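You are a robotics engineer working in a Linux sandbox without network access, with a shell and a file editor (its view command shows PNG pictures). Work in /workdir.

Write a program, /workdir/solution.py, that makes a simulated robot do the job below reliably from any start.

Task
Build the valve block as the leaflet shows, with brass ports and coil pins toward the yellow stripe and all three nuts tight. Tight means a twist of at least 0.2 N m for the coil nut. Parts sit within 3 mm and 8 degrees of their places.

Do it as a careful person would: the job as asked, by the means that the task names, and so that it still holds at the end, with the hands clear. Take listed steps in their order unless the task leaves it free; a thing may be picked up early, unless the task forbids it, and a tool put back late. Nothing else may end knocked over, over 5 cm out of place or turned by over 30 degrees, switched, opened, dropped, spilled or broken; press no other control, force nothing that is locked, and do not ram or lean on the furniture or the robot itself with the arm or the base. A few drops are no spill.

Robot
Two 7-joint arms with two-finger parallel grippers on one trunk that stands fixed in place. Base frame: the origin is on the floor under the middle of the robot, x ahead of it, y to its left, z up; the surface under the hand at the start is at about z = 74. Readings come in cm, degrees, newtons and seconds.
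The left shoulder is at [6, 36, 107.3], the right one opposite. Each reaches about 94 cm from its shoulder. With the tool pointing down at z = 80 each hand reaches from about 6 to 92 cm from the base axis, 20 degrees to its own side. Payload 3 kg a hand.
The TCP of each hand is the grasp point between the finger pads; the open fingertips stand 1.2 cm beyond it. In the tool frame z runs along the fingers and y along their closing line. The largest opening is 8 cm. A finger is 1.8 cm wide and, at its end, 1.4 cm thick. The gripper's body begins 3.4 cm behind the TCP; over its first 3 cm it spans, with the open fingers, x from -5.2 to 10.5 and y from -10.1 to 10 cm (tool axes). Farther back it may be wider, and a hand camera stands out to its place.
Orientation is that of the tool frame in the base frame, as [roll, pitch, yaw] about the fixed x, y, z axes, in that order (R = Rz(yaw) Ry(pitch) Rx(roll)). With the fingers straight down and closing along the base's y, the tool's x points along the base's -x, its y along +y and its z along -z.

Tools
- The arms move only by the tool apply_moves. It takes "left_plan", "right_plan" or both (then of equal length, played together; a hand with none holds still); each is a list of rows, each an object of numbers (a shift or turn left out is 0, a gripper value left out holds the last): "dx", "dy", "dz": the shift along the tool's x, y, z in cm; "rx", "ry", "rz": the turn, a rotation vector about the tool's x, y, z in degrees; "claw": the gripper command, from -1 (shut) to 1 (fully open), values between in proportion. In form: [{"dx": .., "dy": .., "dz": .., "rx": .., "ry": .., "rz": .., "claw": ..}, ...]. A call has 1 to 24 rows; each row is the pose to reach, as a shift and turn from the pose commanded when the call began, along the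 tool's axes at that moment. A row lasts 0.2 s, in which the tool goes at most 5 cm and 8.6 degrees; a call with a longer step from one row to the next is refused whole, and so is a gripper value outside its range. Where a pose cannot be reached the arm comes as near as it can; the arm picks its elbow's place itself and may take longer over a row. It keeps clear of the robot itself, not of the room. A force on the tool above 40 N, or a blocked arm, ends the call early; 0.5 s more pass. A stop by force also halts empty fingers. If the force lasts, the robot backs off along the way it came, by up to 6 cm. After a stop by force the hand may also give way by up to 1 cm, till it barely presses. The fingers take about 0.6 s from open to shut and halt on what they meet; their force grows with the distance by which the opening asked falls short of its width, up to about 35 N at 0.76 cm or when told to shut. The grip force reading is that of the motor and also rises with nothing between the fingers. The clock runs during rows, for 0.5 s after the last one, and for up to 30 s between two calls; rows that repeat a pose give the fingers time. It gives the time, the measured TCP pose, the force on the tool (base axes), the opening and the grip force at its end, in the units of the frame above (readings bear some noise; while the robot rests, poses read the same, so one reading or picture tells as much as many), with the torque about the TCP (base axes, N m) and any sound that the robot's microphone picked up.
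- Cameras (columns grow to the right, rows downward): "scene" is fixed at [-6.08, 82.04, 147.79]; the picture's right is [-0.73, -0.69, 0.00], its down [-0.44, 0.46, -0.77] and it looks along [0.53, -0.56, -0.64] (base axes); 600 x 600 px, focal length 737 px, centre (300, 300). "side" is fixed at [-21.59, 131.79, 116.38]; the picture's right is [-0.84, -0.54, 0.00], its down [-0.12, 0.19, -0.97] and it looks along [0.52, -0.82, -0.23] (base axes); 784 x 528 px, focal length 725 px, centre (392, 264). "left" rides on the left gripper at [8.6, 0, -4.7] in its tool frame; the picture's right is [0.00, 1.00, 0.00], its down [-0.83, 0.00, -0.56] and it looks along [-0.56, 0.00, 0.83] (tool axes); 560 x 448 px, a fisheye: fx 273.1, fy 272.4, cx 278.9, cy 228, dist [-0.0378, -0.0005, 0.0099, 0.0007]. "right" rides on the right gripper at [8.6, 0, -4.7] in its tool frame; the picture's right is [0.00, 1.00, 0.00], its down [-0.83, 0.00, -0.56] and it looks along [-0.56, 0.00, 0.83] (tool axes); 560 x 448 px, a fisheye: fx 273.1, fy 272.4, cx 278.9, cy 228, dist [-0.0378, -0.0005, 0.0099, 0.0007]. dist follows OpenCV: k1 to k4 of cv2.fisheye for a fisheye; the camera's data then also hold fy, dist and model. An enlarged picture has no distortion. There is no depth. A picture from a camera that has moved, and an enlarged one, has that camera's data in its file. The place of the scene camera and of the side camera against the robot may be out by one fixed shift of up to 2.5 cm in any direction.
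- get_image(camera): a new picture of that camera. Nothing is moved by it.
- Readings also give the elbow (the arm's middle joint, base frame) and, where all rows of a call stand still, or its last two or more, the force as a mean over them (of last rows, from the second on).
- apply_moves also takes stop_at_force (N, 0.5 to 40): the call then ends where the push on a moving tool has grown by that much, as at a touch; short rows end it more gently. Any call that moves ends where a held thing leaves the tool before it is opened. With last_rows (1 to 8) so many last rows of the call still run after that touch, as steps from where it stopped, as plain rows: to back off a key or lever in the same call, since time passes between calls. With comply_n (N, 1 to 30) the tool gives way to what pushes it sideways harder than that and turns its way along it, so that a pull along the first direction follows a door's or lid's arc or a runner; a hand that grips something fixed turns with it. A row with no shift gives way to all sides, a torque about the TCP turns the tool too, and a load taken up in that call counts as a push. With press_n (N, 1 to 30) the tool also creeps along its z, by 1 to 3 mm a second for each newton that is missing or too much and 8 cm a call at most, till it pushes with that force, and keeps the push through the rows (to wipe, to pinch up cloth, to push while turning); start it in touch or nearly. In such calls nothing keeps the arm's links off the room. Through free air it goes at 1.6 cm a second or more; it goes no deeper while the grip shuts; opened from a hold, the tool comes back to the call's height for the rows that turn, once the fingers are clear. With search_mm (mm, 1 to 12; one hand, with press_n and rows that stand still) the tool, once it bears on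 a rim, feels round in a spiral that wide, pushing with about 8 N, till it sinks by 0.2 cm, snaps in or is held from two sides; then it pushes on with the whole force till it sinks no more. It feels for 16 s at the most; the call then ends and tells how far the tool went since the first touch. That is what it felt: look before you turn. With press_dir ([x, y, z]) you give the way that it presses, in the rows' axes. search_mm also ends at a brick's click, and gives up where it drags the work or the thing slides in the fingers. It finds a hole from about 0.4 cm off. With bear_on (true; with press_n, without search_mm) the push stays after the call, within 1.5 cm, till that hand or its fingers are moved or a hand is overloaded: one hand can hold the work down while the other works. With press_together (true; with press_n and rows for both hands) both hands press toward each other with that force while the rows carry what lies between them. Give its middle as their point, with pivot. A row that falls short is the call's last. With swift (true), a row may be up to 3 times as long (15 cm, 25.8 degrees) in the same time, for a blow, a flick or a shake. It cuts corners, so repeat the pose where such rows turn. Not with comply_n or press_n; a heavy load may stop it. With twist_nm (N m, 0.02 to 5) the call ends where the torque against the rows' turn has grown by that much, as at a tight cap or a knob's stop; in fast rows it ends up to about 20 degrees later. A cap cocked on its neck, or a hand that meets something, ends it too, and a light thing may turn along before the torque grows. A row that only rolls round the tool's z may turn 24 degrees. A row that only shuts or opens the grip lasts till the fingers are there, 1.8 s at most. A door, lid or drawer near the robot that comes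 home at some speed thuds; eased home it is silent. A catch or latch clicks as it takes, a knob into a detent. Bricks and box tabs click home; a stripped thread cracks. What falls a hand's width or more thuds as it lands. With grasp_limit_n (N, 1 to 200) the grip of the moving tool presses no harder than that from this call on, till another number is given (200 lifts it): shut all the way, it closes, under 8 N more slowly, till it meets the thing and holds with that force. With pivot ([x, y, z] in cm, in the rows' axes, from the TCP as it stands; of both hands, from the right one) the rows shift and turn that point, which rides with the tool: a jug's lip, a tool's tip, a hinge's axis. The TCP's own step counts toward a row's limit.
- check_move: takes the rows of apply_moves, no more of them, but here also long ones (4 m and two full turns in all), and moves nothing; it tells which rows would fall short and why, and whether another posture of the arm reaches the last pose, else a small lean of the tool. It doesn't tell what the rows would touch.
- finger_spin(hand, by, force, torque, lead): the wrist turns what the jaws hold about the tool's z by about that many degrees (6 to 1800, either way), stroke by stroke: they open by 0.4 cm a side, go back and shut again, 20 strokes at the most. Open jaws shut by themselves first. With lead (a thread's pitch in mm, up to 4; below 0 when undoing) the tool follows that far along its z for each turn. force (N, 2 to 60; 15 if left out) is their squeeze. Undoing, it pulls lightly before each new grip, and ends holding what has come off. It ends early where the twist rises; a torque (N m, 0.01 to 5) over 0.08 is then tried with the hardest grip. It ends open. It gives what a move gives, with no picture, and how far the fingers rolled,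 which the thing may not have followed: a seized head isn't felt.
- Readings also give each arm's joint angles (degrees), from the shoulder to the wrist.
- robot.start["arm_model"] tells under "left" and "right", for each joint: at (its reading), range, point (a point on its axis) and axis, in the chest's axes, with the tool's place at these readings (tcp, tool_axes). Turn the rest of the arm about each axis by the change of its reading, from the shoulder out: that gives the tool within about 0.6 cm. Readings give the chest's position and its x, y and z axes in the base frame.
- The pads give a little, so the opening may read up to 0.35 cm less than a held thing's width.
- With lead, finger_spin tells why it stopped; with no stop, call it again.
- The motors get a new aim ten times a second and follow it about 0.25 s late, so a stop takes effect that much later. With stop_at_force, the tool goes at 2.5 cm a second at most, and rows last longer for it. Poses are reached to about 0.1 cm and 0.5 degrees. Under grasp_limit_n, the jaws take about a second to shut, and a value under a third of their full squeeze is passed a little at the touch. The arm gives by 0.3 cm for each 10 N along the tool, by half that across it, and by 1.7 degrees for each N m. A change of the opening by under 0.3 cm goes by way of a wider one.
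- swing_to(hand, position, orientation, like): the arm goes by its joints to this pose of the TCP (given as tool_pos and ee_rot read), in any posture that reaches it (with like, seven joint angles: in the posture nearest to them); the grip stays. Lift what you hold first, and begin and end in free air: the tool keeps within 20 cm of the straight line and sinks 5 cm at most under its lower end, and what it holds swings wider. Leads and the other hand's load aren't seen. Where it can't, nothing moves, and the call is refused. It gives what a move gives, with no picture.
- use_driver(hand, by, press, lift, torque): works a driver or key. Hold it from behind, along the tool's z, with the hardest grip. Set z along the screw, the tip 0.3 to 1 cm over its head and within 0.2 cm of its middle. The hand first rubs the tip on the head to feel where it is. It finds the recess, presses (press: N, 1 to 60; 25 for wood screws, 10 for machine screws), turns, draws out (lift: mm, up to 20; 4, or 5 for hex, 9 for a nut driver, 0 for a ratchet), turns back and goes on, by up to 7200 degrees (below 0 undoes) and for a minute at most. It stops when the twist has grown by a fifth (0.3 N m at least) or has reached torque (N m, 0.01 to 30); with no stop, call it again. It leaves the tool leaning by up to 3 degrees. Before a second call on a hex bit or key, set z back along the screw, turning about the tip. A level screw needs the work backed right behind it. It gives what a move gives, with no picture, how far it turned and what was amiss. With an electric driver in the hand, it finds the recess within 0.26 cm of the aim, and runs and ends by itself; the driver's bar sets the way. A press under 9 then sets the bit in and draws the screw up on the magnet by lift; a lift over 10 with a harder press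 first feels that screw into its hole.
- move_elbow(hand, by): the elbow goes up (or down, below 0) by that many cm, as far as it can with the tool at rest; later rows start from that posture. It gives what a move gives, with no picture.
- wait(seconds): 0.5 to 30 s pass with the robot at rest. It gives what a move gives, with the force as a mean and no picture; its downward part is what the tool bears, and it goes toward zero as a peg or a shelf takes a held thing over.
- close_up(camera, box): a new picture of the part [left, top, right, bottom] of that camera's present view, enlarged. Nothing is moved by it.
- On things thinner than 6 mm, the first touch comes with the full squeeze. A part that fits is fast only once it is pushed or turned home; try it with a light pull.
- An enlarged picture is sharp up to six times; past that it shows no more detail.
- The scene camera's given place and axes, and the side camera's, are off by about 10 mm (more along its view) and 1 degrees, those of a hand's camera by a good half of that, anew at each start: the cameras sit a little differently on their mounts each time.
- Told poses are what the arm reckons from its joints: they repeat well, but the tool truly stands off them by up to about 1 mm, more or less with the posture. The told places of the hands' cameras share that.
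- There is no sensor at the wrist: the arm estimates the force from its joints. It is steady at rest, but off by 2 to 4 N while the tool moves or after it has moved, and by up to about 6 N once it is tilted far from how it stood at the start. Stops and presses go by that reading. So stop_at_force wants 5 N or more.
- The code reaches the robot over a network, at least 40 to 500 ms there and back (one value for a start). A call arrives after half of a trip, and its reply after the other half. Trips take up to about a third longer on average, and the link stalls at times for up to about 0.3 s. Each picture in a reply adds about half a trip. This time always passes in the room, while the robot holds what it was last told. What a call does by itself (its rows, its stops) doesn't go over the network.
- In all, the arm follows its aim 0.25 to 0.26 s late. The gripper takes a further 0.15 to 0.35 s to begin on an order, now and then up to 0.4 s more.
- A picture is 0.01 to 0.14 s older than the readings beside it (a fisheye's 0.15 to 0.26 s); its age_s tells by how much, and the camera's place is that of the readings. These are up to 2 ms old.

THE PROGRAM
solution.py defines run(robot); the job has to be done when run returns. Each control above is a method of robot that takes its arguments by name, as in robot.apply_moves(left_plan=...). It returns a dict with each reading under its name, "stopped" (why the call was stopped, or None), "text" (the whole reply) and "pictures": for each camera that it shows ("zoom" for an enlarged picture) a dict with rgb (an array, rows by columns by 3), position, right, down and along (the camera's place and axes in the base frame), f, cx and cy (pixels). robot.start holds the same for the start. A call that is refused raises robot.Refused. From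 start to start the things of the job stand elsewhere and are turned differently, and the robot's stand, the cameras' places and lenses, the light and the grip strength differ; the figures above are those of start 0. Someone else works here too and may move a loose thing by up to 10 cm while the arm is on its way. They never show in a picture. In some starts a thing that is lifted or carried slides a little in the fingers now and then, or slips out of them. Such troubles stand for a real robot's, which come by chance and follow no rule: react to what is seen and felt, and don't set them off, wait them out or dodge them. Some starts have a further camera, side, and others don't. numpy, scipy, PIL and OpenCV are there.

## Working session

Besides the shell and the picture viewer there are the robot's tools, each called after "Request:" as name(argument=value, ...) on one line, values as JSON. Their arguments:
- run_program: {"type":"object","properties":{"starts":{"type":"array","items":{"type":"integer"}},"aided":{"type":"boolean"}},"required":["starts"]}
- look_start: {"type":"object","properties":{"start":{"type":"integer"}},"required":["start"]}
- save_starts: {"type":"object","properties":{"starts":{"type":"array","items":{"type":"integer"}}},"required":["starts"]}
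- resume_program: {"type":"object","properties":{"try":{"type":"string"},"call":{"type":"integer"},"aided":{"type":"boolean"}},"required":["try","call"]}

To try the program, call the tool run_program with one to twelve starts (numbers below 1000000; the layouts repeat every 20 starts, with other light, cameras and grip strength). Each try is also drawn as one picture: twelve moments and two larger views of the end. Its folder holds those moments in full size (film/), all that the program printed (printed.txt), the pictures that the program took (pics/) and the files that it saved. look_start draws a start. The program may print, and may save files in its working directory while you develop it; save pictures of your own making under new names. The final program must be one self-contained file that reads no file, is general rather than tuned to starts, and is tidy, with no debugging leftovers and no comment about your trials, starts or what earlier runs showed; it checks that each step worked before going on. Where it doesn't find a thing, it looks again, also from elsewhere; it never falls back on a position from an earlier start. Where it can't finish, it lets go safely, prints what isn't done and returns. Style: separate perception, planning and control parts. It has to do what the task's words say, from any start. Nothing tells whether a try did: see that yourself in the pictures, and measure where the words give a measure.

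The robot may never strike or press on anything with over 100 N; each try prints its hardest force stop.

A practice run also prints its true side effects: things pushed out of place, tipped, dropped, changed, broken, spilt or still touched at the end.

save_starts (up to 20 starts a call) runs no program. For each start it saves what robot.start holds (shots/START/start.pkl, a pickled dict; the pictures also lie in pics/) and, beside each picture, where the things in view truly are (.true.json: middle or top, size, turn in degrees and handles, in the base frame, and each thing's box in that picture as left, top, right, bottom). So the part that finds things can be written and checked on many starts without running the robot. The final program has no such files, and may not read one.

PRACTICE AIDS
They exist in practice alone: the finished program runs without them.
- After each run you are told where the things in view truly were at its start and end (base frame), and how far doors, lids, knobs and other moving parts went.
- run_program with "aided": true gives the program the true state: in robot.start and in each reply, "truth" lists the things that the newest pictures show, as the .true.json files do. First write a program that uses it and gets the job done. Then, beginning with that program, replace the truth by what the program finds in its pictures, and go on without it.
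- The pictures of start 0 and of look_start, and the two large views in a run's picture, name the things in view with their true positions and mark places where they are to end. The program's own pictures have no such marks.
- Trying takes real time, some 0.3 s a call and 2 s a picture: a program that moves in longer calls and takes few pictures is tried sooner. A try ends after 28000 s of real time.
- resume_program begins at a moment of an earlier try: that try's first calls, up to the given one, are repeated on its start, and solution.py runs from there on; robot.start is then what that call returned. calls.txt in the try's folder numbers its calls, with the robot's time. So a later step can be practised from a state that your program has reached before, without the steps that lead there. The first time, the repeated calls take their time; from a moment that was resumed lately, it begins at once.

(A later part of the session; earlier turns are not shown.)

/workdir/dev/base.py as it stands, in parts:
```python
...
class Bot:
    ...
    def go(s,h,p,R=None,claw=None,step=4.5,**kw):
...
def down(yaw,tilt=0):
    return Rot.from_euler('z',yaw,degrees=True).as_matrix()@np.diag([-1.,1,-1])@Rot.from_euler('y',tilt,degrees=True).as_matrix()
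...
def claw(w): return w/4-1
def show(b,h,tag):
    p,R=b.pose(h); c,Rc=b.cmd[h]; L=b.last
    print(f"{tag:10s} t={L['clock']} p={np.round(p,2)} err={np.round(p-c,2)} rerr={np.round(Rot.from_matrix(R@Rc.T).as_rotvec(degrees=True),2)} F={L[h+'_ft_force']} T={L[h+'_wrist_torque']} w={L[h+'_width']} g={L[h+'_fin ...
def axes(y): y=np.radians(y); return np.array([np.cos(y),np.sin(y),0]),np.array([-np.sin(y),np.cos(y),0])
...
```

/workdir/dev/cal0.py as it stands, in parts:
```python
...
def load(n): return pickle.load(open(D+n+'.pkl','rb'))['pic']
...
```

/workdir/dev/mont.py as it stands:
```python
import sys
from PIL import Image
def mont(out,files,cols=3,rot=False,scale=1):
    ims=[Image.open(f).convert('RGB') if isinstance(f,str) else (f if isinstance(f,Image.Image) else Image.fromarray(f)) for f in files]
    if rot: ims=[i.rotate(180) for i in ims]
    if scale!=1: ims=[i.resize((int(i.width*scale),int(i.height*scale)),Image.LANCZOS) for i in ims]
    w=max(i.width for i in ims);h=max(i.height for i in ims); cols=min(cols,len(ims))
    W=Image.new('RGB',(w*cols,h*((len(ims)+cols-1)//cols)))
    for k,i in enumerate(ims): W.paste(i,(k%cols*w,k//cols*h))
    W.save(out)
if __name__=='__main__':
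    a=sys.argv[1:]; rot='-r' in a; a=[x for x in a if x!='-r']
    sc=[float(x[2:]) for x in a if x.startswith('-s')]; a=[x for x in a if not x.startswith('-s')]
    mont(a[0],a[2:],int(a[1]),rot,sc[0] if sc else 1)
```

View /workdir/view/a.png

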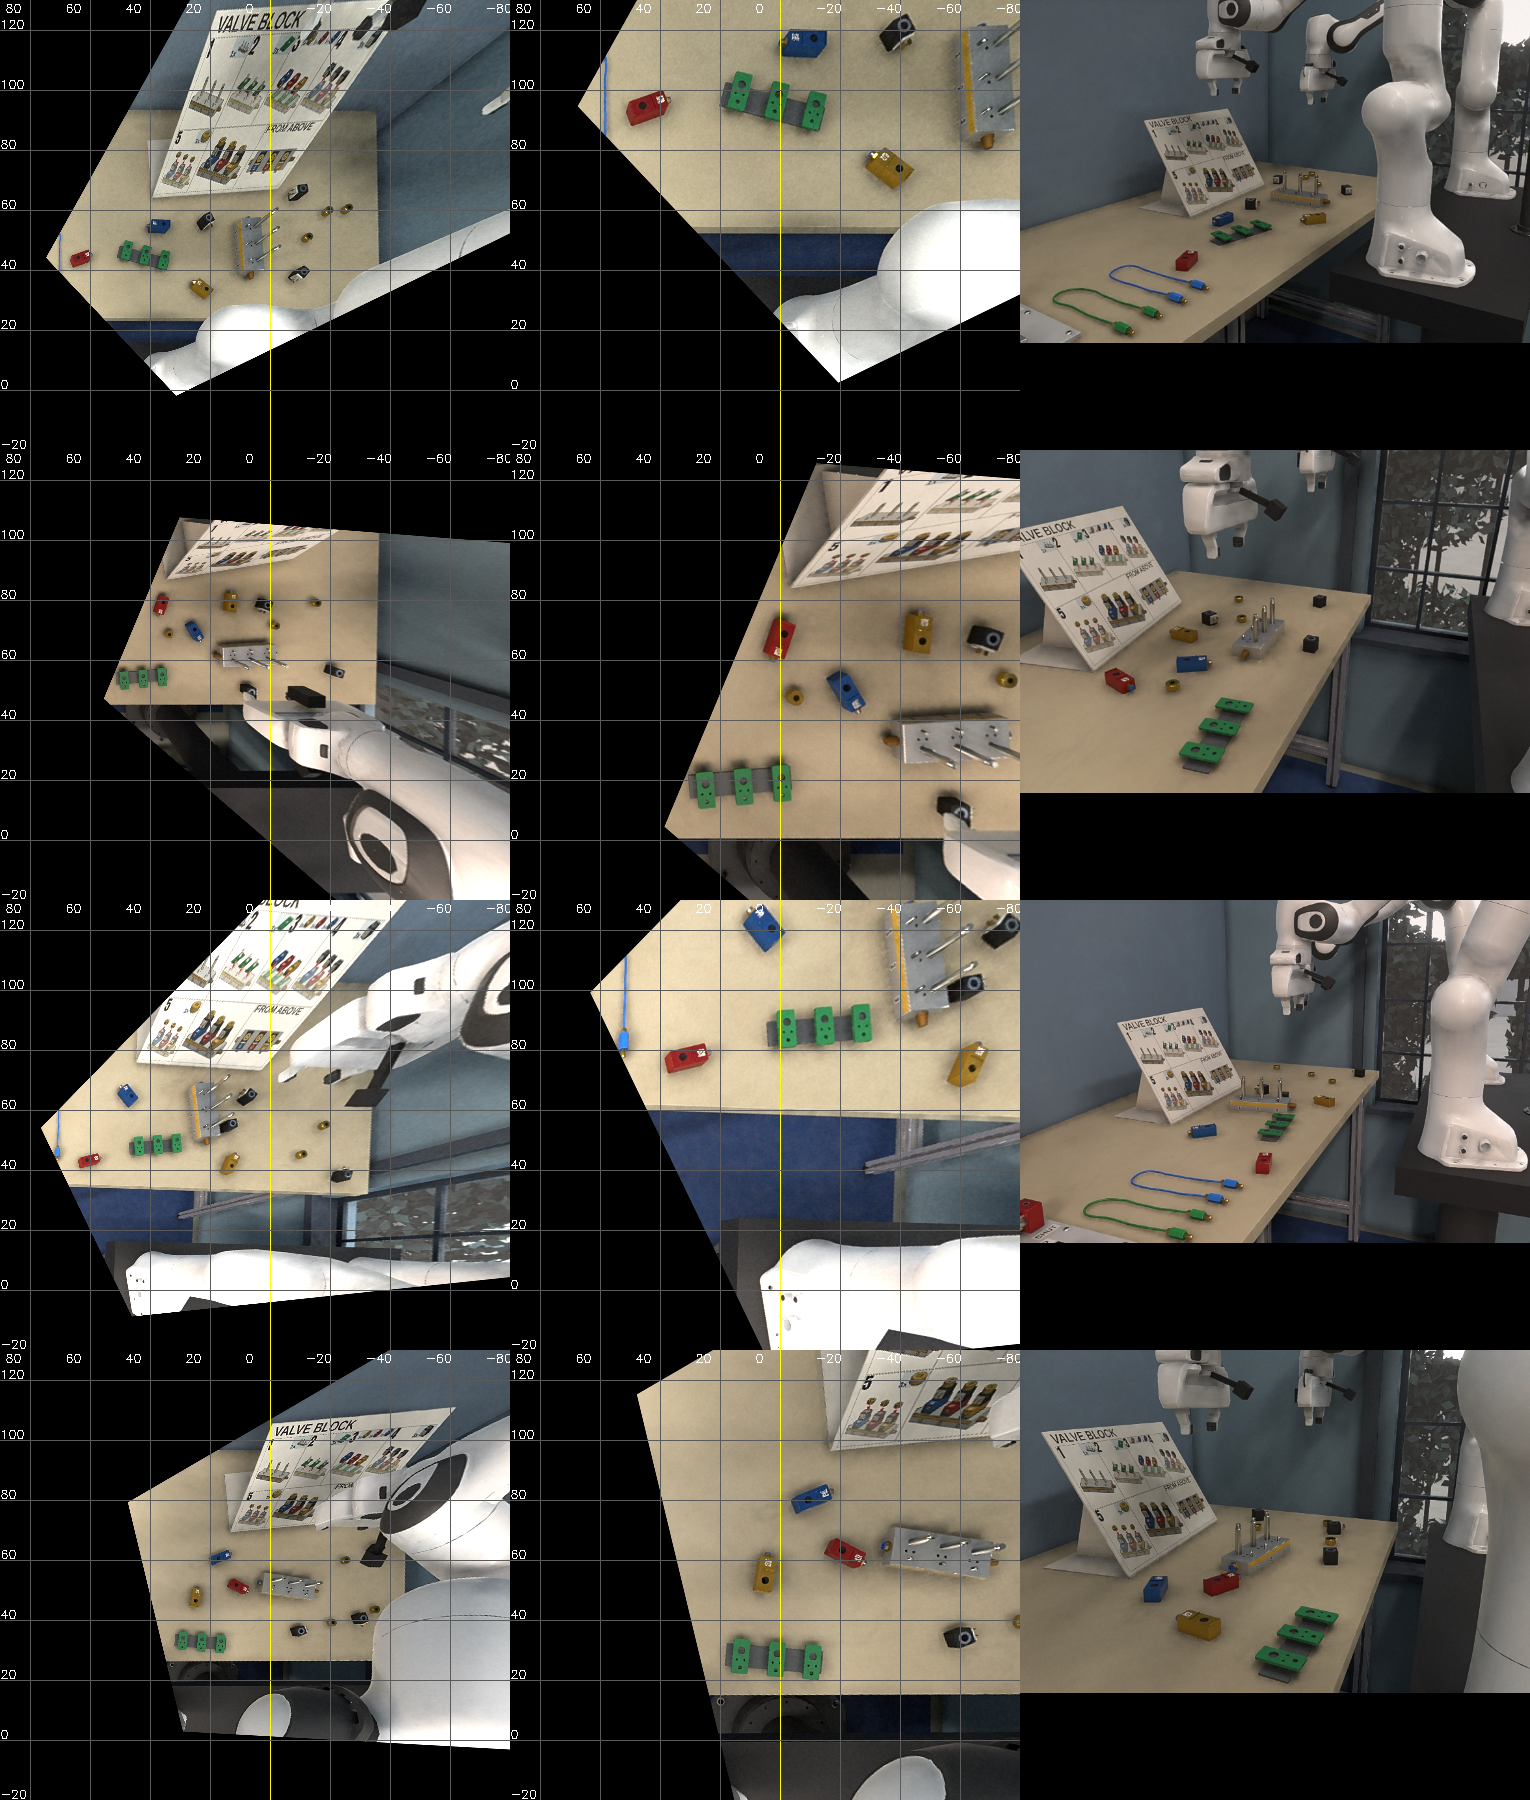

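```bash
cd /workdir; cat > dev/probe.py <<'EOF'
import pickle,numpy as np,itertools
from scipy.spatial.transform import Rotation as Rot
np.set_printoptions(precision=1,suppress=True)
o=pickle.load(open('runs/011_start13/probe.pkl','rb'))
I=np.eye(3); Rc=Rot.from_euler('y',-34,degrees=True).as_matrix()
B={'body':((0,0,-7),(2.6,10.2,3.6),I),'box':((-3.5,0,-7.3),(1.7,1.8,2.8),I),'cam':((9.2,0,-5.65),(2.1,2.1,1.15),Rc),'wrist':((0,0,-17),(3.8,3.8,6),I),'fing':((0,0,-1.1),(.9,2.5,2.3),I)}
g=np.array([v for v in itertools.product(np.linspace(-1,1,13),repeat=3) if max(map(abs,v))==1])
for s in o:
    best=[]
    for (a,(ca,ha,Ra)),(b,(cb,hb,Rb)) in itertools.product(B.items(),B.items()):
        P=((g*ha)@Ra.T+ca)@s['L'][1].T+s['L'][0]
        Q=((P-s['R'][0])@s['R'][1]-cb)@Rb
        best.append((round(float(np.linalg.norm(np.maximum(abs(Q)-hb,0),axis=1).min()),1),a,b))
    print(s['key'],'dy',round(s['L'][0][1]-s['R'][0][1],1),sorted(best)[:2],'' if 'other arm' in s['t'] else s['t'][30:100])
EOF
python3 dev/probe.py
```

```text
(0, 0, 0, 0, -8) dy 10.2 [(0.0, 'body', 'cam'), (0.1, 'box', 'body')] 
(0, 0, 0, 0, 8) dy 4.0 [(0.0, 'cam', 'body'), (0.2, 'body', 'box')] 
(0, 0, 0, 8, -8) dy 15.1 [(1.9, 'body', 'wrist'), (2.9, 'body', 'body')] 
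(0, 0, 0, 8, 0) dy 14.8 [(0.7, 'body', 'wrist'), (0.8, 'body', 'body')] 
(0, 0, 0, 8, 8) dy 5.6 [(0.0, 'cam', 'wrist'), (0.4, 'wrist', 'wrist')] 
(0, 0, -45, 0, -8) dy 10.2 [(0.4, 'box', 'body'), (0.4, 'wrist', 'body')] 
(0, 0, -45, 0, 8) dy 3.9 [(0.0, 'body', 'body'), (0.0, 'body', 'fing')] 
(0, 0, -45, 8, -8) dy 13.1 [(2.0, 'box', 'body'), (3.3, 'body', 'body')] 
(0, 0, -45, 8, 0) dy 10.5 [(0.0, 'body', 'wrist'), (0.0, 'fing', 'body')] 
(0, 0, -45, 8, 8) dy 12.0 [(0.0, 'body', 'wrist'), (0.8, 'body', 'body')] 
(0, 0, -90, 0, -8) dy 10.0 [(0.0, 'body', 'body'), (1.6, 'wrist', 'body')] 
(0, 0, -90, 0, 8) dy 3.9 [(0.0, 'body', 'body'), (0.0, 'body', 'box')] 
(0, 0, -90, 8, -8) dy 10.2 [(0.8, 'body', 'body'), (2.5, 'wrist', 'wrist')] 
(0, 0, -90, 8, 0) dy 9.7 [(0.0, 'fing', 'body'), (0.6, 'box', 'wrist')] 
(0, 0, -90, 8, 8) dy 6.3 [(0.0, 'body', 'wrist'), (0.4, 'wrist', 'wrist')] 
(0, 0, -135, 0, -8) dy 10.0 [(0.0, 'body', 'body'), (0.2, 'body', 'fing')] 
(0, 0, -135, 0, 8) dy 3.8 [(0.0, 'body', 'body'), (0.0, 'box', 'box')] 
(0, 0, -135, 8, -8) dy 12.0 [(0.0, 'body', 'wrist'), (0.8, 'body', 'body')] 
(0, 0, -135, 8, 0) dy 10.8 [(0.0, 'fing', 'body'), (0.3, 'body', 'wrist')] 
(0, 0, 45, 0, -8) dy 10.1 [(0.0, 'body', 'body'), (0.2, 'body', 'fing')] 
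(0, 0, 45, 0, 8) dy 4.0 [(0.0, 'body', 'body'), (0.0, 'cam', 'body')] 
(0, 0, 45, 8, -8) dy 12.0 [(0.0, 'body', 'wrist'), (0.8, 'body', 'body')] 
(0, 0, 45, 8, 0) dy 9.3 [(0.0, 'body', 'wrist'), (0.0, 'cam', 'wrist')] 
(0, 0, 45, 8, 8) dy 12.1 [(0.0, 'cam', 'wrist'), (0.9, 'cam', 'body')] 
(0, 0, 90, 0, -8) dy 11.1 [(0.0, 'body', 'body'), (0.0, 'cam', 'cam')] 
(0, 0, 90, 0, 8) dy 11.7 [(0.0, 'body', 'body'), (0.7, 'cam', 'box')] 
(0, 0, 90, 8, -8) dy 11.3 [(0.8, 'body', 'body'), (2.1, 'cam', 'wrist')] 
(0, 0, 90, 8, 0) dy 14.6 [(0.0, 'cam', 'wrist'), (0.9, 'cam', 'body')] 
(0, 0, 90, 8, 8) dy 12.1 [(0.8, 'body', 'body'), (1.6, 'cam', 'box')] 
(90, -22, 0, 0, -8) dy 9.7 [(0.0, 'body', 'body'), (1.9, 'body', 'wrist')] 
(90, -22, 0, 0, 0) dy 5.1 [(0.0, 'body', 'body'), (0.0, 'body', 'box')] 
(90, -22, 0, 0, 8) dy 1.6 [(0.0, 'body', 'body'), (0.0, 'box', 'body')] 
(90, -22, 0, 8, -8) dy 14.5 [(4.8, 'body', 'box'), (5.2, 'body', 'wrist')] 
(90, -22, 0, 8, 0) dy 8.5 [(0.0, 'body', 'wrist'), (0.4, 'body', 'box')] 
(90, -22, 0, 8, 8) dy -0.7 [(0.0, 'cam', 'wrist'), (0.0, 'fing', 'body')] 
(90, -22, -45, 0, -8) dy 9.6 [(2.0, 'body', 'body'), (3.6, 'box', 'body')] 
(90, -22, -45, 0, 0) dy 5.0 [(0.0, 'body', 'body'), (0.0, 'body', 'box')] 
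(90, -22, -45, 8, -8) dy 9.8 [(4.0, 'body', 'body'), (5.5, 'box', 'box')] 
(90, -22, -45, 8, 0) dy 11.3 [(3.3, 'body', 'box'), (3.3, 'body', 'wrist')] 
(90, -22, -45, 8, 8) dy 5.6 [(0.0, 'body', 'wrist'), (0.1, 'body', 'box')] 
(90, -22, -90, 0, -8) dy 9.6 [(3.3, 'box', 'body'), (3.9, 'body', 'box')] 
(90, -22, -90, 0, 0) dy 5.0 [(0.0, 'body', 'box'), (0.0, 'box', 'body')] 
(90, -22, -90, 8, -8) dy 9.7 [(5.6, 'body', 'box'), (5.7, 'box', 'box')] 
(90, -22, -90, 8, 0) dy 5.5 [(1.1, 'box', 'box'), (1.2, 'box', 'wrist')] 
(90, -22, -90, 8, 8) dy 0.0 [(0.0, 'body', 'wrist'), (0.0, 'fing', 'body')] 
(90, -22, -135, 0, -8) dy 9.6 [(0.0, 'body', 'body'), (0.0, 'body', 'box')] 
(90, -22, -135, 0, 0) dy 5.0 [(0.0, 'body', 'body'), (0.0, 'body', 'box')] 
(90, -22, -135, 8, -8) dy 11.5 [(1.6, 'body', 'box'), (3.1, 'body', 'wrist')] 
(90, -22, -135, 8, 0) dy 5.2 [(0.0, 'body', 'wrist'), (0.0, 'fing', 'box')] 
(90, -22, -135, 8, 8) dy -0.4 [(0.0, 'box', 'wrist'), (0.0, 'fing', 'body')] 
(90, -22, 45, 0, -8) dy 9.6 [(0.0, 'body', 'body'), (0.0, 'body', 'box')] 
(90, -22, 45, 0, 0) dy 5.0 [(0.0, 'body', 'body'), (0.0, 'body', 'box')] 
(90, -22, 45, 0, 8) dy 3.0 [(0.0, 'body', 'body'), (0.0, 'cam', 'body')] 
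(90, -22, 45, 8, -8) dy 9.8 [(0.4, 'body', 'box'), (1.4, 'body', 'wrist')] 
(90, -22, 45, 8, 0) dy 5.2 [(0.0, 'body', 'wrist'), (0.0, 'cam', 'wrist')] 
(90, -22, 90, 0, -8) dy 9.6 [(0.0, 'cam', 'body'), (3.4, 'cam', 'fing')] 
(90, -22, 90, 0, 8) dy 11.8 [(0.0, 'cam', 'body'), (3.7, 'cam', 'fing')] 
(90, -22, 90, 8, -8) dy 9.7 [(1.2, 'cam', 'body'), (2.2, 'cam', 'wrist')] 
(90, -22, 90, 8, 0) dy 10.4 [(0.1, 'cam', 'wrist'), (0.5, 'cam', 'box')] 
(90, -22, 90, 8, 8) dy 10.5 [(1.9, 'cam', 'body'), (2.1, 'cam', 'wrist')] 
(-90, 45, 0, 0, -8) dy 0.2 [(0.0, 'body', 'body'), (0.0, 'body', 'box')] 
(-90, 45, 0, 0, 0) dy 5.9 [(0.0, 'body', 'body'), (0.0, 'body', 'box')] 
(-90, 45, 0, 8, -8) dy 5.6 [(0.0, 'body', 'wrist'), (1.2, 'body', 'box')] 
(-90, 45, 0, 8, 0) dy 7.2 [(0.0, 'body', 'body'), (0.0, 'body', 'wrist')] 
(-90, 45, 0, 8, 8) dy -1.4 [(0.0, 'body', 'body'), (0.0, 'cam', 'wrist')] 
(-90, 45, -45, 0, -8) dy 0.5 [(0.0, 'body', 'box'), (0.0, 'box', 'body')] 
(-90, 45, -45, 0, 0) dy 5.8 [(0.0, 'body', 'body'), (0.0, 'body', 'box')] 
(-90, 45, -45, 8, -8) dy 3.6 [(1.4, 'box', 'wrist'), (1.6, 'box', 'box')] 
(-90, 45, -45, 8, 0) dy 4.4 [(0.0, 'body', 'body'), (0.0, 'body', 'wrist')] 
(-90, 45, -45, 8, 8) dy 3.4 [(0.0, 'body', 'body'), (0.0, 'body', 'wrist')] 
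(-90, 45, -90, 0, -8) dy 0.4 [(0.0, 'body', 'body'), (0.0, 'body', 'box')] 
(-90, 45, -90, 0, 0) dy 5.9 [(0.0, 'body', 'body'), (0.0, 'box', 'body')] 
(-90, 45, -90, 8, -8) dy 1.1 [(0.0, 'body', 'body'), (0.0, 'body', 'wrist')] 
(-90, 45, -90, 8, 0) dy 2.7 [(0.0, 'body', 'body'), (0.0, 'box', 'body')] 
(-90, 45, -90, 8, 8) dy -0.9 [(0.0, 'body', 'body'), (0.0, 'body', 'wrist')] 
(-90, 45, -135, 0, -8) dy 1.0 [(0.0, 'body', 'body'), (0.0, 'body', 'box')] 
(-90, 45, -135, 0, 0) dy 5.8 [(0.0, 'body', 'body'), (0.0, 'box', 'box')] 
(-90, 45, -135, 8, -8) dy 5.8 [(0.0, 'body', 'body'), (0.0, 'body', 'wrist')] 
(-90, 45, -135, 8, 0) dy 2.3 [(0.0, 'body', 'body'), (0.0, 'box', 'wrist')] 
(-90, 45, 45, 0, -8) dy 0.2 [(0.0, 'body', 'body'), (0.0, 'body', 'box')] 
(-90, 45, 45, 0, 0) dy 5.9 [(0.0, 'body', 'body'), (0.0, 'cam', 'box')] 
(-90, 45, 45, 8, -8) dy 5.3 [(0.0, 'body', 'body'), (0.0, 'body', 'wrist')] 
(-90, 45, 45, 8, 0) dy 3.9 [(0.0, 'body', 'body'), (0.0, 'cam', 'wrist')] 
(-90, 45, 45, 8, 8) dy 3.0 [(0.0, 'body', 'body'), (0.0, 'cam', 'wrist')] 
(-90, 45, 90, 0, -8) dy 1.6 [(0.0, 'body', 'body'), (0.0, 'body', 'box')] 
(-90, 45, 90, 0, 0) dy 5.9 [(0.0, 'body', 'body'), (0.0, 'cam', 'body')] 
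(-90, 45, 90, 0, 8) dy 3.8 [(0.0, 'body', 'body'), (0.0, 'body', 'box')] 
(-90, 45, 90, 8, -8) dy 5.8 [(0.0, 'body', 'body'), (0.0, 'cam', 'wrist')] 
(-90, 45, 90, 8, 0) dy 6.8 [(0.0, 'body', 'body'), (0.0, 'cam', 'wrist')] 
(-90, 45, 90, 8, 8) dy -0.3 [(0.0, 'body', 'body'), (0.0, 'body', 'wrist')] 
```

```bash
cd /workdir; cat >> dev/probe.py <<'EOF'
print('---')
import sys; sys.path.insert(0,'dev')
from base import down
for yaw in (60,70,83.8,90,100,110,120,131.7,143.4,150):
    s=dict(L=(np.array([41.82,6.54,83.67]),Rot.from_euler('xyz',[180,0,yaw],degrees=True).as_matrix()),R=(np.array([54.53,3.48,76.78]),down(93.4,-22)))
    best=[]
    for (a,(ca,ha,Ra)),(b,(cb,hb,Rb)) in itertools.product(B.items(),B.items()):
        P=((g*ha)@Ra.T+ca)@s['L'][1].T+s['L'][0]
        Q=((P-s['R'][0])@s['R'][1]-cb)@Rb
        best.append((round(float(np.linalg.norm(np.maximum(abs(Q)-hb,0),axis=1).min()),1),a,b))
    print(yaw,sorted(best)[:3])
EOF
python3 dev/probe.py | sed -n '/---/,$p'
```

```text
---
60 [(0.0, 'body', 'body'), (0.0, 'body', 'wrist'), (0.8, 'body', 'box')]
70 [(0.0, 'body', 'body'), (0.0, 'body', 'wrist'), (0.6, 'body', 'box')]
83.8 [(0.2, 'body', 'wrist'), (0.8, 'body', 'body'), (0.8, 'body', 'box')]
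90 [(0.6, 'body', 'box'), (1.0, 'box', 'body'), (1.2, 'body', 'wrist')]
100 [(0.7, 'box', 'body'), (0.9, 'body', 'box'), (2.5, 'fing', 'body')]
110 [(0.8, 'box', 'body'), (2.6, 'body', 'box'), (2.7, 'fing', 'body')]
120 [(0.9, 'box', 'body'), (2.9, 'body', 'body'), (2.9, 'fing', 'body')]
131.7 [(0.7, 'box', 'body'), (2.8, 'body', 'body'), (3.0, 'fing', 'body')]
143.4 [(0.9, 'box', 'body'), (2.5, 'body', 'body'), (2.9, 'fing', 'body')]
150 [(1.2, 'box', 'body'), (2.2, 'body', 'body'), (2.8, 'fing', 'body')]
```

```bash
cd /workdir; python3 dev/mont.py -r -s0.7 view/a.png 5 runs/003_start0/{m0,plate0,body0,coil0,nut0}.png runs/004_start0/{plate_held,plate_hover,plate_done,body_held,body_hover,body_done,coil_held,coil_hover,coil_done}.png runs/006_start0/{nut_held,nut_hover,nut_on}.png runs/003_start0/{hand0,hand1,hand2}.png
```

```text
(no output)
```

View /workdir/view/a.png

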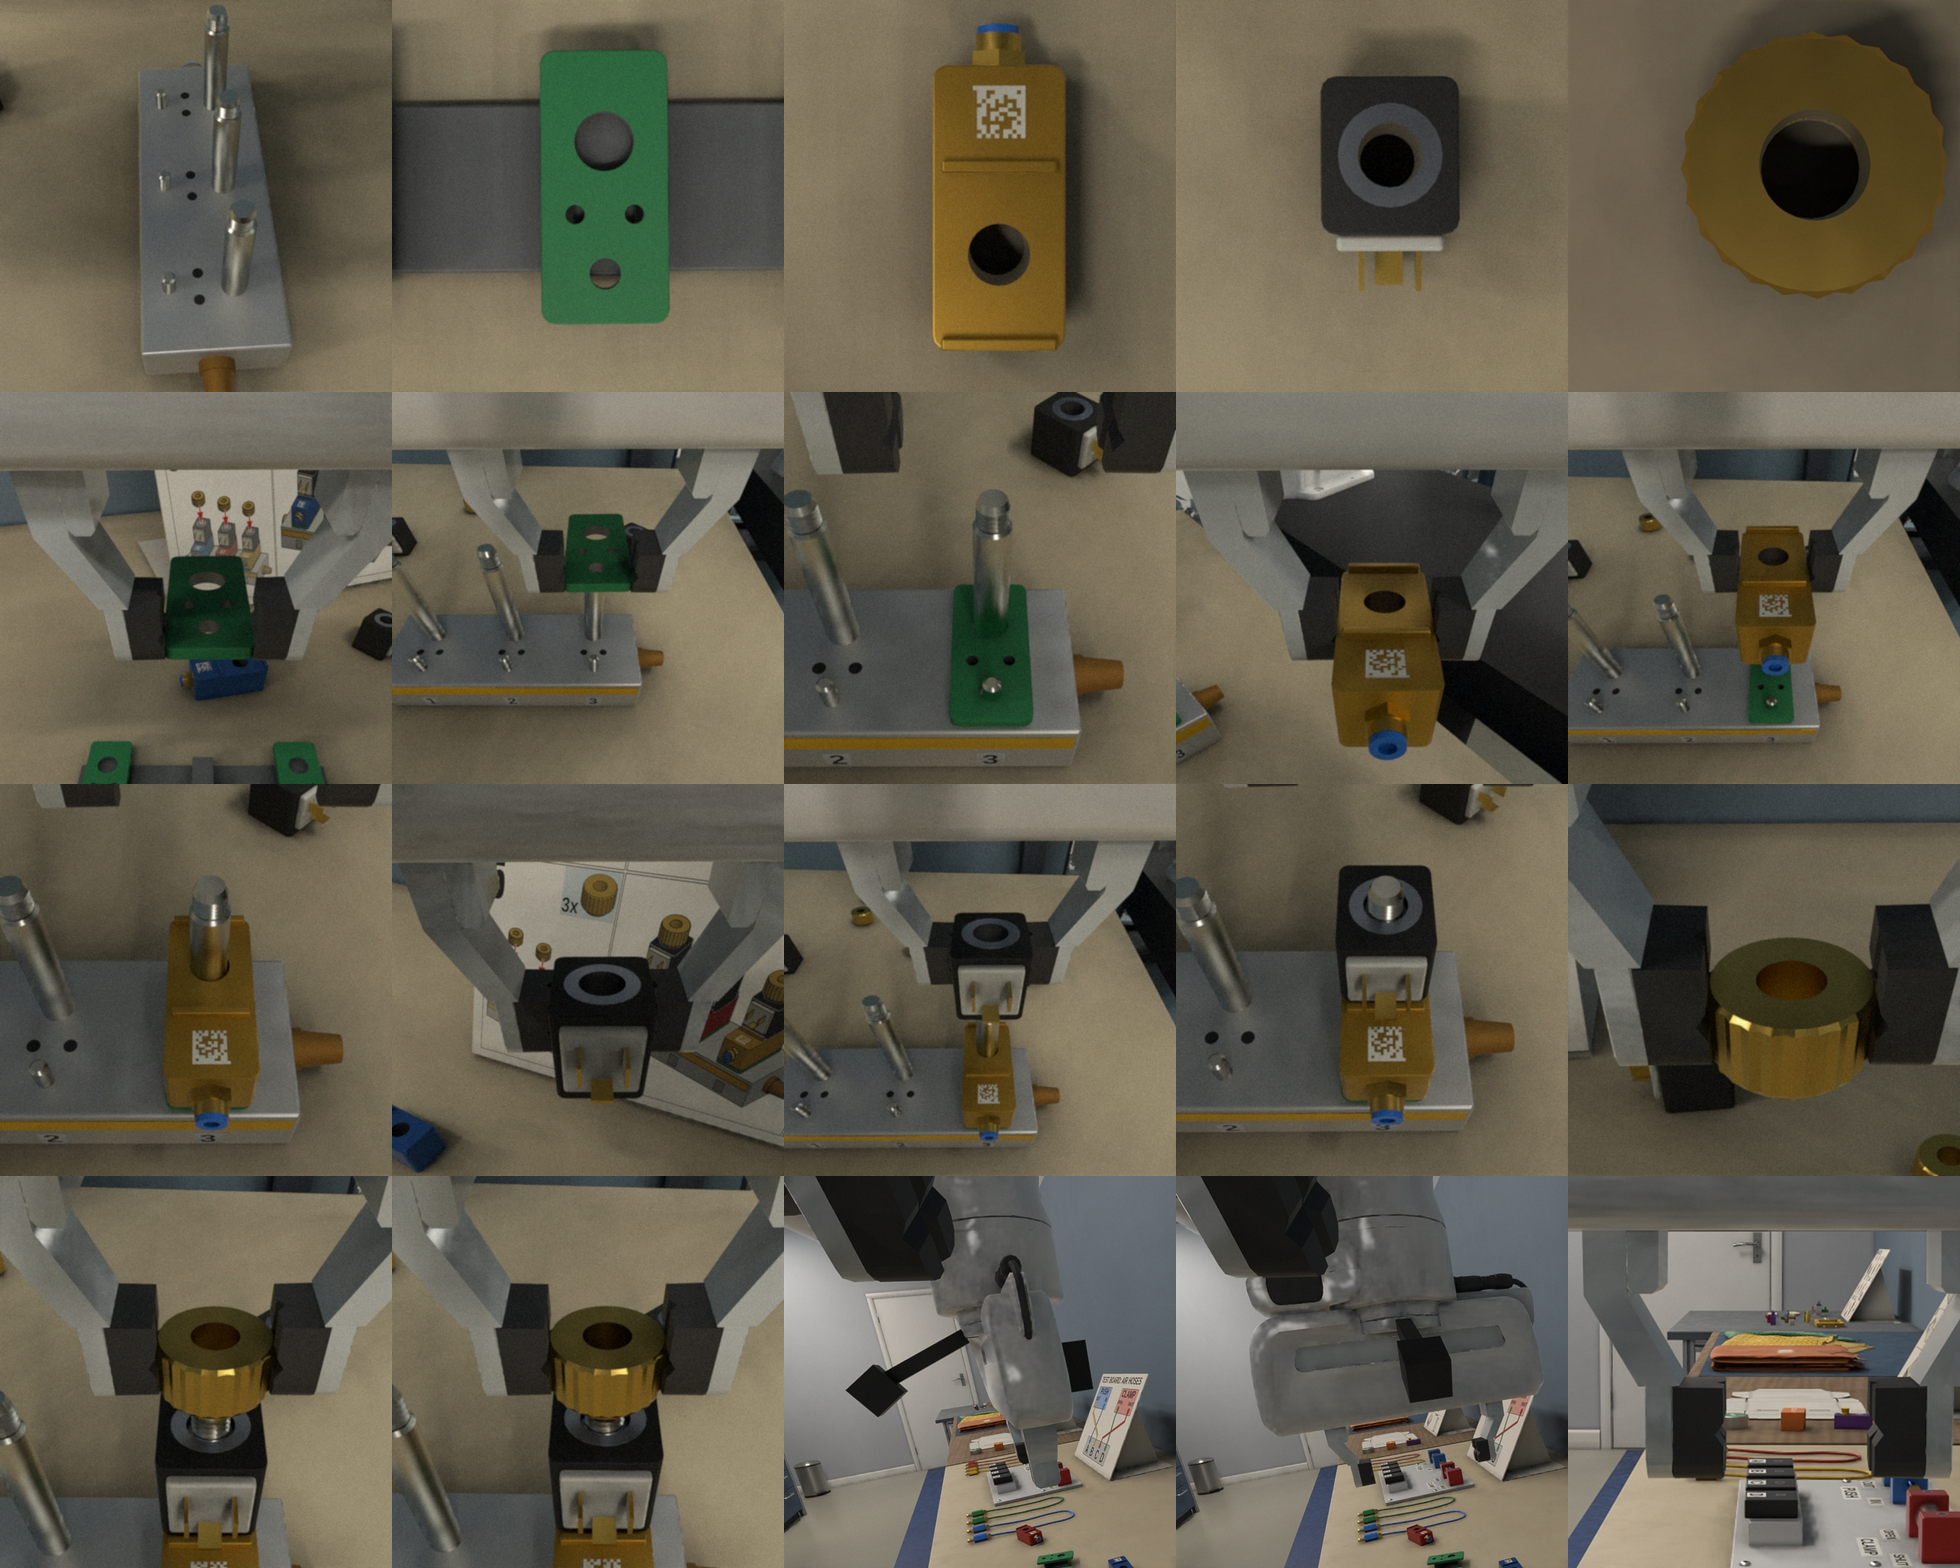

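```bash
cd /workdir; cp dev/base.py solution.py; cat >> solution.py <<'EOF'
def tq(b):
    r=b.r.get_image(camera='scene'); print('      ',[(t['name'][-8:],t['centre'],t['yaw']) for t in r['truth'] if t['name']=='valve manifold' or t['centre'][2]>82 and t['name']=='coil nut'])
def run(robot):
    b=Bot(robot); h='left'; tq(b)
    def rows(L,**kw):
        b.last=robot.apply_moves(left_plan=L,**kw); L=b.last
        print(L['left_tool_pos'],L['left_ee_rot'][2],L['left_ft_force'],L['left_wrist_torque'][2],L['left_width'],kw,(L['stopped'] or '')[:120],[ (k,v) for k,v in L.items() if 'sound' in k or 'heard' in k] or '')
    op=claw(3.6)
    ax,ay=axes(-176.6); post=np.array([41.8,6.53,76.8]); P=post-13.9*ax+(2.2+1.5)*ay
    b.go('right',[55,-15,95],down(90),claw=-1)
    b.go('right',P+10*Z+2*ay,down(183.4,-22),claw=-1); show(b,'right','over')
    b.go('right',P+1*ay,step=1,stop_at_force=8); show(b,'right','down')
    b.go('right',P,step=.3); show(b,'right','in'); tq(b); print(b.last['right_joint angles'],b.last['right_elbow'])
    rows([dict(claw=-1)])
    for T in (.15,.2,.25,.3,.35,.4,.5,.6):
        rows([dict(rz=2*i) for i in range(1,25)],twist_nm=T); tq(b)
        if b.last['left_joint angles'][6]<-60:
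            rows([dict(claw=op)]+[dict(rz=-20*i) for i in range(1,7)]); rows([dict(claw=-1)])
    print('UNDO')
    rows([dict(claw=op)]); rows([dict(claw=-1)])
    for k in range(8):
        rows([dict(rz=-1*i) for i in range(1,4)])
        if k%2: tq(b)
EOF
```

```text
(no output)
```

Request:
resume_program(try="010_start0", call=108, aided=true)

```text
start 0: the program ran to its end; ended at 253 s after 37 calls; force stops 0; side effects: vb nut0 is still touched; picture: runs/012_start0/film.png
truly, at the start (base frame, cm): valve manifold middle [46.7, 7.9, 78.5], turned -176.0 degrees; seal plate middle [45.9, 47.8, 75.6], turned -105.0 degrees; valve body middle [54.1, 37.5, 75.2], turned 178.0 degrees; solenoid coil middle [55.1, 21.7, 75.4], turned -62.0 degrees; seal plate middle [44.3, 41.8, 75.6], turned -105.0 degrees; valve body middle [43.5, 62.4, 75.2], turned 20.0 degrees; solenoid coil middle [65.1, -7.8, 75.4], turned -173.0 degrees; seal plate middle [42.7, 35.8, 75.6], turned -105.0 degrees; valve body middle [33.9, 23.6, 75.2], turned 142.0 degrees; solenoid coil middle [37.9, -7.9, 75.4], turned -131.0 degrees; coil nut middle [50.7, -11.9, 74.7], turned -179.0 degrees; coil nut middle [60.3, -25.1, 74.7], turned -169.0 degrees; coil nut middle [59.5, -18.7, 74.7], turned -62.0 degrees; leaflet middle [75.5, 18.6, 87.3], turned -86.0 degrees; seal rest middle [44.3, 41.8, 74.7], turned -105.0 degrees
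truly, at the end (base frame, cm): valve manifold middle [46.3, 8.6, 78.5], turned -169.0 degrees; seal plate middle [45.9, 47.8, 75.6], turned -105.0 degrees; valve body middle [54.1, 37.5, 75.2], turned 178.0 degrees; solenoid coil middle [41.6, 7.2, 80.8], turned -169.0 degrees; seal plate middle [41.5, 7.6, 77.0], turned -169.0 degrees; valve body middle [43.5, 62.4, 75.2], turned 20.0 degrees; solenoid coil middle [65.1, -7.8, 75.4], turned -173.0 degrees; seal plate middle [42.7, 35.8, 75.6], turned -105.0 degrees; valve body middle [41.4, 8.0, 78.4], turned -168.0 degrees; solenoid coil middle [37.9, -7.9, 75.4], turned -131.0 degrees; coil nut middle [41.6, 6.7, 82.9], turned -173.0 degrees; coil nut middle [60.3, -25.1, 74.7], turned -169.0 degrees; coil nut middle [59.5, -18.7, 74.7], turned -62.0 degrees; leaflet middle [75.5, 18.6, 87.3], turned -86.0 degrees; seal rest middle [44.3, 41.8, 74.7], turned -105.0 degrees
measured one 
       [('manifold', [46.6, 7.8, 78.5], -177.0), ('coil nut', [41.8, 6.5, 82.9], 173.0)]
[41.85, 6.49, 83.65] 175.0 [-1.1, -1.1, 0.2] 0.0 2.52 {'twist_nm': 0.25} stopped in row 3 (left hand): the torque grew by the amount asked; the commanded pose is now the measured one 
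       [('manifold', [46.6, 7.7, 78.5], -178.0), ('coil nut', [41.8, 6.5, 82.9], 172.0)]
[41.86, 6.48, 83.65] 155.2 [-1.5, 0.0, -0.1] -0.15 2.47 {'twist_nm': 0.3} stopped in row 11 (left hand): the torque grew by the amount asked; the commanded pose is now the measured one 
       [('manifold', [46.6, 7.8, 78.5], -178.0), ('coil nut', [41.8, 6.6, 82.9], 171.0)]
[41.87, 6.49, 83.65] 154.1 [0.5, -0.5, -1.2] -0.12 2.47 {'twist_nm': 0.35} stopped in row 3 (left hand): the torque grew by the amount asked; the commanded pose is now the measured one 
       [('manifold', [46.6, 7.8, 78.5], -178.0), ('coil nut', [41.7, 6.6, 82.9], 170.0)]
[41.86, 6.53, 83.65] 152.6 [-1.6, 0.2, 0.8] 0.01 2.47 {'twist_nm': 0.4} stopped in row 3 (left hand): the torque grew by the amount asked; the commanded pose is now the measured one 
       [('manifold', [46.6, 7.8, 78.5], -178.0), ('coil nut', [41.7, 6.6, 82.9], 169.0)]
[41.89, 6.54, 83.66] 127.9 [-0.3, 0.2, -0.1] -0.08 2.52 {'twist_nm': 0.5}  
       [('manifold', [46.6, 7.8, 78.5], -178.0), ('coil nut', [41.7, 6.7, 82.9], 165.0)]
[41.89, 6.54, 83.65] 127.8 [-1.8, 1.1, -0.1] -0.07 2.52 {'twist_nm': 0.6}  
       [('manifold', [46.6, 7.9, 78.5], -178.0), ('coil nut', [41.8, 6.7, 82.9], 165.0)]
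UNDO
[41.89, 6.54, 83.65] 127.8 [0.3, -0.6, -1.2] -0.11 3.61 {}  
[41.89, 6.54, 83.65] 127.8 [0.0, 0.0, -0.6] -0.06 2.52 {}  
[41.86, 6.5, 83.65] 130.2 [0.0, -0.7, -0.1] -0.29 2.52 {}  
[41.85, 6.5, 83.65] 133.4 [-1.8, -0.1, 0.8] -0.17 2.52 {}  
       [('manifold', [46.5, 8.2, 78.5], -174.0), ('coil nut', [41.7, 6.7, 82.9], 170.0)]
[41.85, 6.52, 83.65] 136.1 [-0.3, -0.4, -0.9] -0.2 2.52 {}  
[41.84, 6.51, 83.65] 139.4 [-1.4, -1.3, -0.5] -0.21 2.52 {}  
       [('manifold', [46.3, 8.5, 78.5], -171.0), ('coil nut', [41.7, 6.7, 82.9], 175.0)]
[41.84, 6.52, 83.65] 142.4 [-0.5, -2.3, -0.9] -0.25 2.52 {}  
[41.84, 6.51, 83.65] 145.4 [-0.3, 0.1, -0.2] -0.13 2.52 {}  
       [('manifold', [46.3, 8.6, 78.5], -169.0), ('coil nut', [41.6, 6.7, 82.9], -179.0)]
[41.84, 6.52, 83.66] 148.4 [-0.8, -1.5, -0.4] -0.1 2.52 {}  
[41.85, 6.53, 83.66] 151.6 [-1.8, -0.7, 0.8] -0.17 2.52 {}  
       [('manifold', [46.3, 8.6, 78.5], -169.0), ('coil nut', [41.6, 6.7, 82.9], -173.0)]
```

```bash
cd /workdir; head -12 runs/012_start0/printed.txt | cut -c1-260
```

```text
       [('manifold', [46.6, 7.8, 78.5], -177.0), ('coil nut', [41.8, 6.5, 82.9], -153.0)]
over       t=201.7 p=[56.08  1.59 86.79] err=[ 0.07 -0.07 -0.01] rerr=[ 0.1  -0.09 -0.04] F=[0.7, -0.9, 2.6] T=[0.09, -0.18, -0.1] w=0.0 g=25.3  
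down       t=206.6 p=[55.98  2.58 76.78] err=[ 0.03 -0.08 -0.02] rerr=[ 0.1  -0.09 -0.04] F=[0.1, -1.2, 2.5] T=[0.03, -0.28, 0.11] w=0.0 g=26.3  
in         t=208.2 p=[55.99  3.64 76.81] err=[ 0.1  -0.02  0.01] rerr=[ 0.01 -0.1  -0.  ] F=[-0.6, -1.9, 1.4] T=[0.11, -0.23, 0.02] w=0.0 g=25.4  
       [('manifold', [46.6, 7.8, 78.5], -177.0), ('coil nut', [41.8, 6.5, 82.9], -153.0)]
[22.4, 51.7, 16.2, 86.4, -1.6, 62.0, -147.6] [32.61, -22.59, 120.7]
[41.85, 6.5, 83.66] -150.3 [-0.8, -0.1, -0.6] 0.0 2.52 {}  
[41.85, 6.48, 83.66] -166.9 [-0.2, -0.5, 0.6] -0.01 2.52 {'twist_nm': 0.15} stopped in row 9 (left hand): the torque grew by the amount asked; the commanded pose is now the measured one 
       [('manifold', [46.6, 7.8, 78.5], -177.0), ('coil nut', [41.8, 6.5, 82.9], -170.0)]
[41.85, 6.48, 83.65] 175.8 [-0.8, 0.1, 0.7] -0.12 2.52 {'twist_nm': 0.2} stopped in row 10 (left hand): the torque grew by the amount asked; the commanded pose is now the measured one 
       [('manifold', [46.6, 7.8, 78.5], -177.0), ('coil nut', [41.8, 6.5, 82.9], 173.0)]
[41.85, 6.49, 83.65] 175.0 [-1.1, -1.1, 0.2] 0.0 2.52 {'twist_nm': 0.25} stopped in row 3 (left hand): the torque grew by the amount asked; the commanded pose is now the measured one 
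```

```bash
cd /workdir; grep -n "" runs/012_start0/calls.txt | sed -n 107,118p; cp dev/base.py solution.py; cat >> solution.py <<'EOF'
def tq(b):
    r=b.r.get_image(camera='scene'); m=[t for t in r['truth'] if t['name']=='valve manifold'][0]; n=[t for t in r['truth'] if t['centre'][2]>82 and t['name']=='coil nut']
    print('      ',m['centre'][:2],m['yaw'],'REL',n and (n[0]['yaw']-m['yaw']+180)%360-180)
def run(robot):
    b=Bot(robot); h='left'; tq(b)
    def rows(L,q=False,**kw):
        b.last=robot.apply_moves(left_plan=L,**kw); L=b.last
        if not q: print(L['left_ee_rot'][2],L['left_ft_force'],L['left_wrist_torque'][2],L['left_width'],kw,(L['stopped'] or '')[:50],[ (k,v) for k,v in L.items() if 'sound' in k or 'heard' in k] or '')
    op=claw(3.6)
    ax,ay=axes(-176.6); post=np.array([41.8,6.53,76.8]); P=post-13.9*ax+(2.2+1.5)*ay
    b.go('right',[55,-15,95],down(90),claw=-1)
    b.go('right',P+10*Z+2*ay,down(183.4,-22),claw=-1)
    b.go('right',P+1*ay,step=1,stop_at_force=8)
    b.go('right',P,step=.3)
    def back():
        d=225-b.last['left_ee_rot'][2]%360
        rows([dict(claw=op)]+[dict(rz=-d*i/5) for i in range(1,6)],q=True); rows([dict(claw=-1)])
    back()
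    rows([dict(rz=4*i) for i in range(1,22)]); tq(b); back()
    print('profile'); T=[]
    for k in range(24):
        rows([dict(rz=3)],q=True); T.append((b.last['left_wrist_torque'][2],b.last['left_width']))
    print(T); tq(b)
    for st,T in ((4,.5),(8,.5),(8,.7),(20,.6),(20,.9)):
        back(); print('speed',st); rows([dict(rz=st*i) for i in range(1,80//st+1)],twist_nm=T); tq(b)
    for T in (.25,.5):
        back(); b.last=robot.finger_spin(hand=h,by=40,lead=1.5,torque=T); print(b.last['text'][-150:].split(']]')[-1]); tq(b)
EOF
```

```text
107:107 191.4 s apply_moves
108:108 194.5 s apply_moves
109:109 194.9 s get_image
110:110 198.4 s apply_moves
111:111 201.7 s apply_moves
112:112 206.6 s apply_moves
113:113 208.2 s apply_moves
114:114 208.6 s get_image
115:115 210.0 s apply_moves
116:116 213.4 s apply_moves
117:117 213.7 s get_image
118:118 218.3 s apply_moves
```

Request:
resume_program(try="010_start0", call=108, aided=true)

```text
start 0: the program ran to its end; ended at 308 s after 64 calls; force stops 0; side effects: vb manifold is still touched; picture: runs/013_start0/film.png
truly, at the start (base frame, cm): valve manifold middle [46.7, 7.9, 78.5], turned -176.0 degrees; seal plate middle [45.9, 47.8, 75.6], turned -105.0 degrees; valve body middle [54.1, 37.5, 75.2], turned 178.0 degrees; solenoid coil middle [55.1, 21.7, 75.4], turned -62.0 degrees; seal plate middle [44.3, 41.8, 75.6], turned -105.0 degrees; valve body middle [43.5, 62.4, 75.2], turned 20.0 degrees; solenoid coil middle [65.1, -7.8, 75.4], turned -173.0 degrees; seal plate middle [42.7, 35.8, 75.6], turned -105.0 degrees; valve body middle [33.9, 23.6, 75.2], turned 142.0 degrees; solenoid coil middle [37.9, -7.9, 75.4], turned -131.0 degrees; coil nut middle [50.7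, -11.9, 74.7], turned -179.0 degrees; coil nut middle [60.3, -25.1, 74.7], turned -169.0 degrees; coil nut middle [59.5, -18.7, 74.7], turned -62.0 degrees; leaflet middle [75.5, 18.6, 87.3], turned -86.0 degrees; seal rest middle [44.3, 41.8, 74.7], turned -105.0 degrees
truly, at the end (base frame, cm): valve manifold middle [46.7, 7.8, 78.5], turned -178.0 degrees; seal plate middle [45.9, 47.8, 75.6], turned -105.0 degrees; valve body middle [54.1, 37.5, 75.2], turned 178.0 degrees; solenoid coil middle [41.9, 7.2, 80.8], turned 180.0 degrees; seal plate middle [41.8, 7.6, 77.0], turned -178.0 degrees; valve body middle [43.5, 62.4, 75.2], turned 20.0 degrees; solenoid coil middle [65.1, -7.8, 75.4], turned -173.0 degrees; seal plate middle [42.7, 35.8, 75.6], turned -105.0 degrees; valve body middle [41.8, 8.0, 78.4], turned -179.0 degrees; solenoid coil middle [37.9, -7.9, 75.4], turned -131.0 degrees; coil nut middle [41.8, 6.6, 82.9], turned 160.0 degrees; coil nut middle [60.3, -25.1, 74.7], turned -169.0 degrees; coil nut middle [59.5, -18.7, 74.7], turned -62.0 degrees; leaflet middle [75.5, 18.6, 87.3], turned -86.0 degrees; seal rest middle [44.3, 41.8, 74.7], turned -105.0 degrees
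       [46.6, 7.8] -177.0 REL 24.0
-134.9 [-1.3, -0.8, 0.7] -0.05 2.47 {}  
141.6 [0.5, 3.2, -1.0] 0.28 2.52 {}  
       [46.6, 7.8] -178.0 REL -17.0
-135.6 [-1.1, -0.5, -0.4] -0.07 2.52 {}  
profile
[(0.06, 2.52), (0.02, 2.52), (-0.02, 2.5), (0.03, 2.47), (0.28, 2.47), (0.29, 2.47), (0.34, 2.5), (0.24, 2.52), (0.23, 2.52), (0.19, 2.52), (0.17, 2.52), (0.03, 2.52), (0.02, 2.52), (-0.13, 2.47), (0.12, 2.47), (0.34, 2.47), (0.23, 2.5), (0.27, 2.52), (0.2, 2.52), (0.21, 2.52), (0.2, 2.52), (0.16, 2.52), (0.02, 2.52), (-0.05, 2.5)]
       [46.7, 7.8] -178.0 REL -19.0
-135.1 [-0.5, -1.6, 0.3] -0.1 2.52 {}  
speed 4
145.5 [-1.1, -0.2, -1.2] 0.29 2.47 {'twist_nm': 0.5}  
       [46.7, 7.8] -178.0 REL -20.0
-135.4 [-0.7, -0.5, 0.4] 0.08 2.52 {}  
speed 8
144.9 [1.2, 2.9, 0.0] 0.13 2.47 {'twist_nm': 0.5}  
       [46.7, 7.8] -178.0 REL -21.0
-135.4 [-0.9, 0.1, -0.7] -0.08 2.52 {}  
speed 8
144.9 [-3.4, 0.2, 0.0] 0.19 2.47 {'twist_nm': 0.7}  
       [46.7, 7.7] -177.0 REL -22.0
-135.2 [0.3, -1.0, 0.6] 0.02 2.52 {}  
speed 20
144.9 [0.9, -0.9, -1.2] 0.13 2.47 {'twist_nm': 0.6}  
       [46.6, 7.7] -178.0 REL -22.0
-135.3 [0.0, -0.5, -0.3] -0.06 2.52 {}  
speed 20
145.1 [0.7, 3.4, 0.1] 0.2 2.47 {'twist_nm': 0.9}  
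       [46.7, 7.8] -178.0 REL -23.0
-135.2 [-1.2, -1.0, -1.1] -0.11 2.52 {}  

fingers rolled: 40.0
strokes: 1
       [46.7, 7.8] -178.0 REL -22.0
-135.3 [-0.6, -0.9, 0.5] -0.09 2.52 {}  

fingers rolled: 40.0
strokes: 1
       [46.7, 7.8] -178.0 REL -22.0
```

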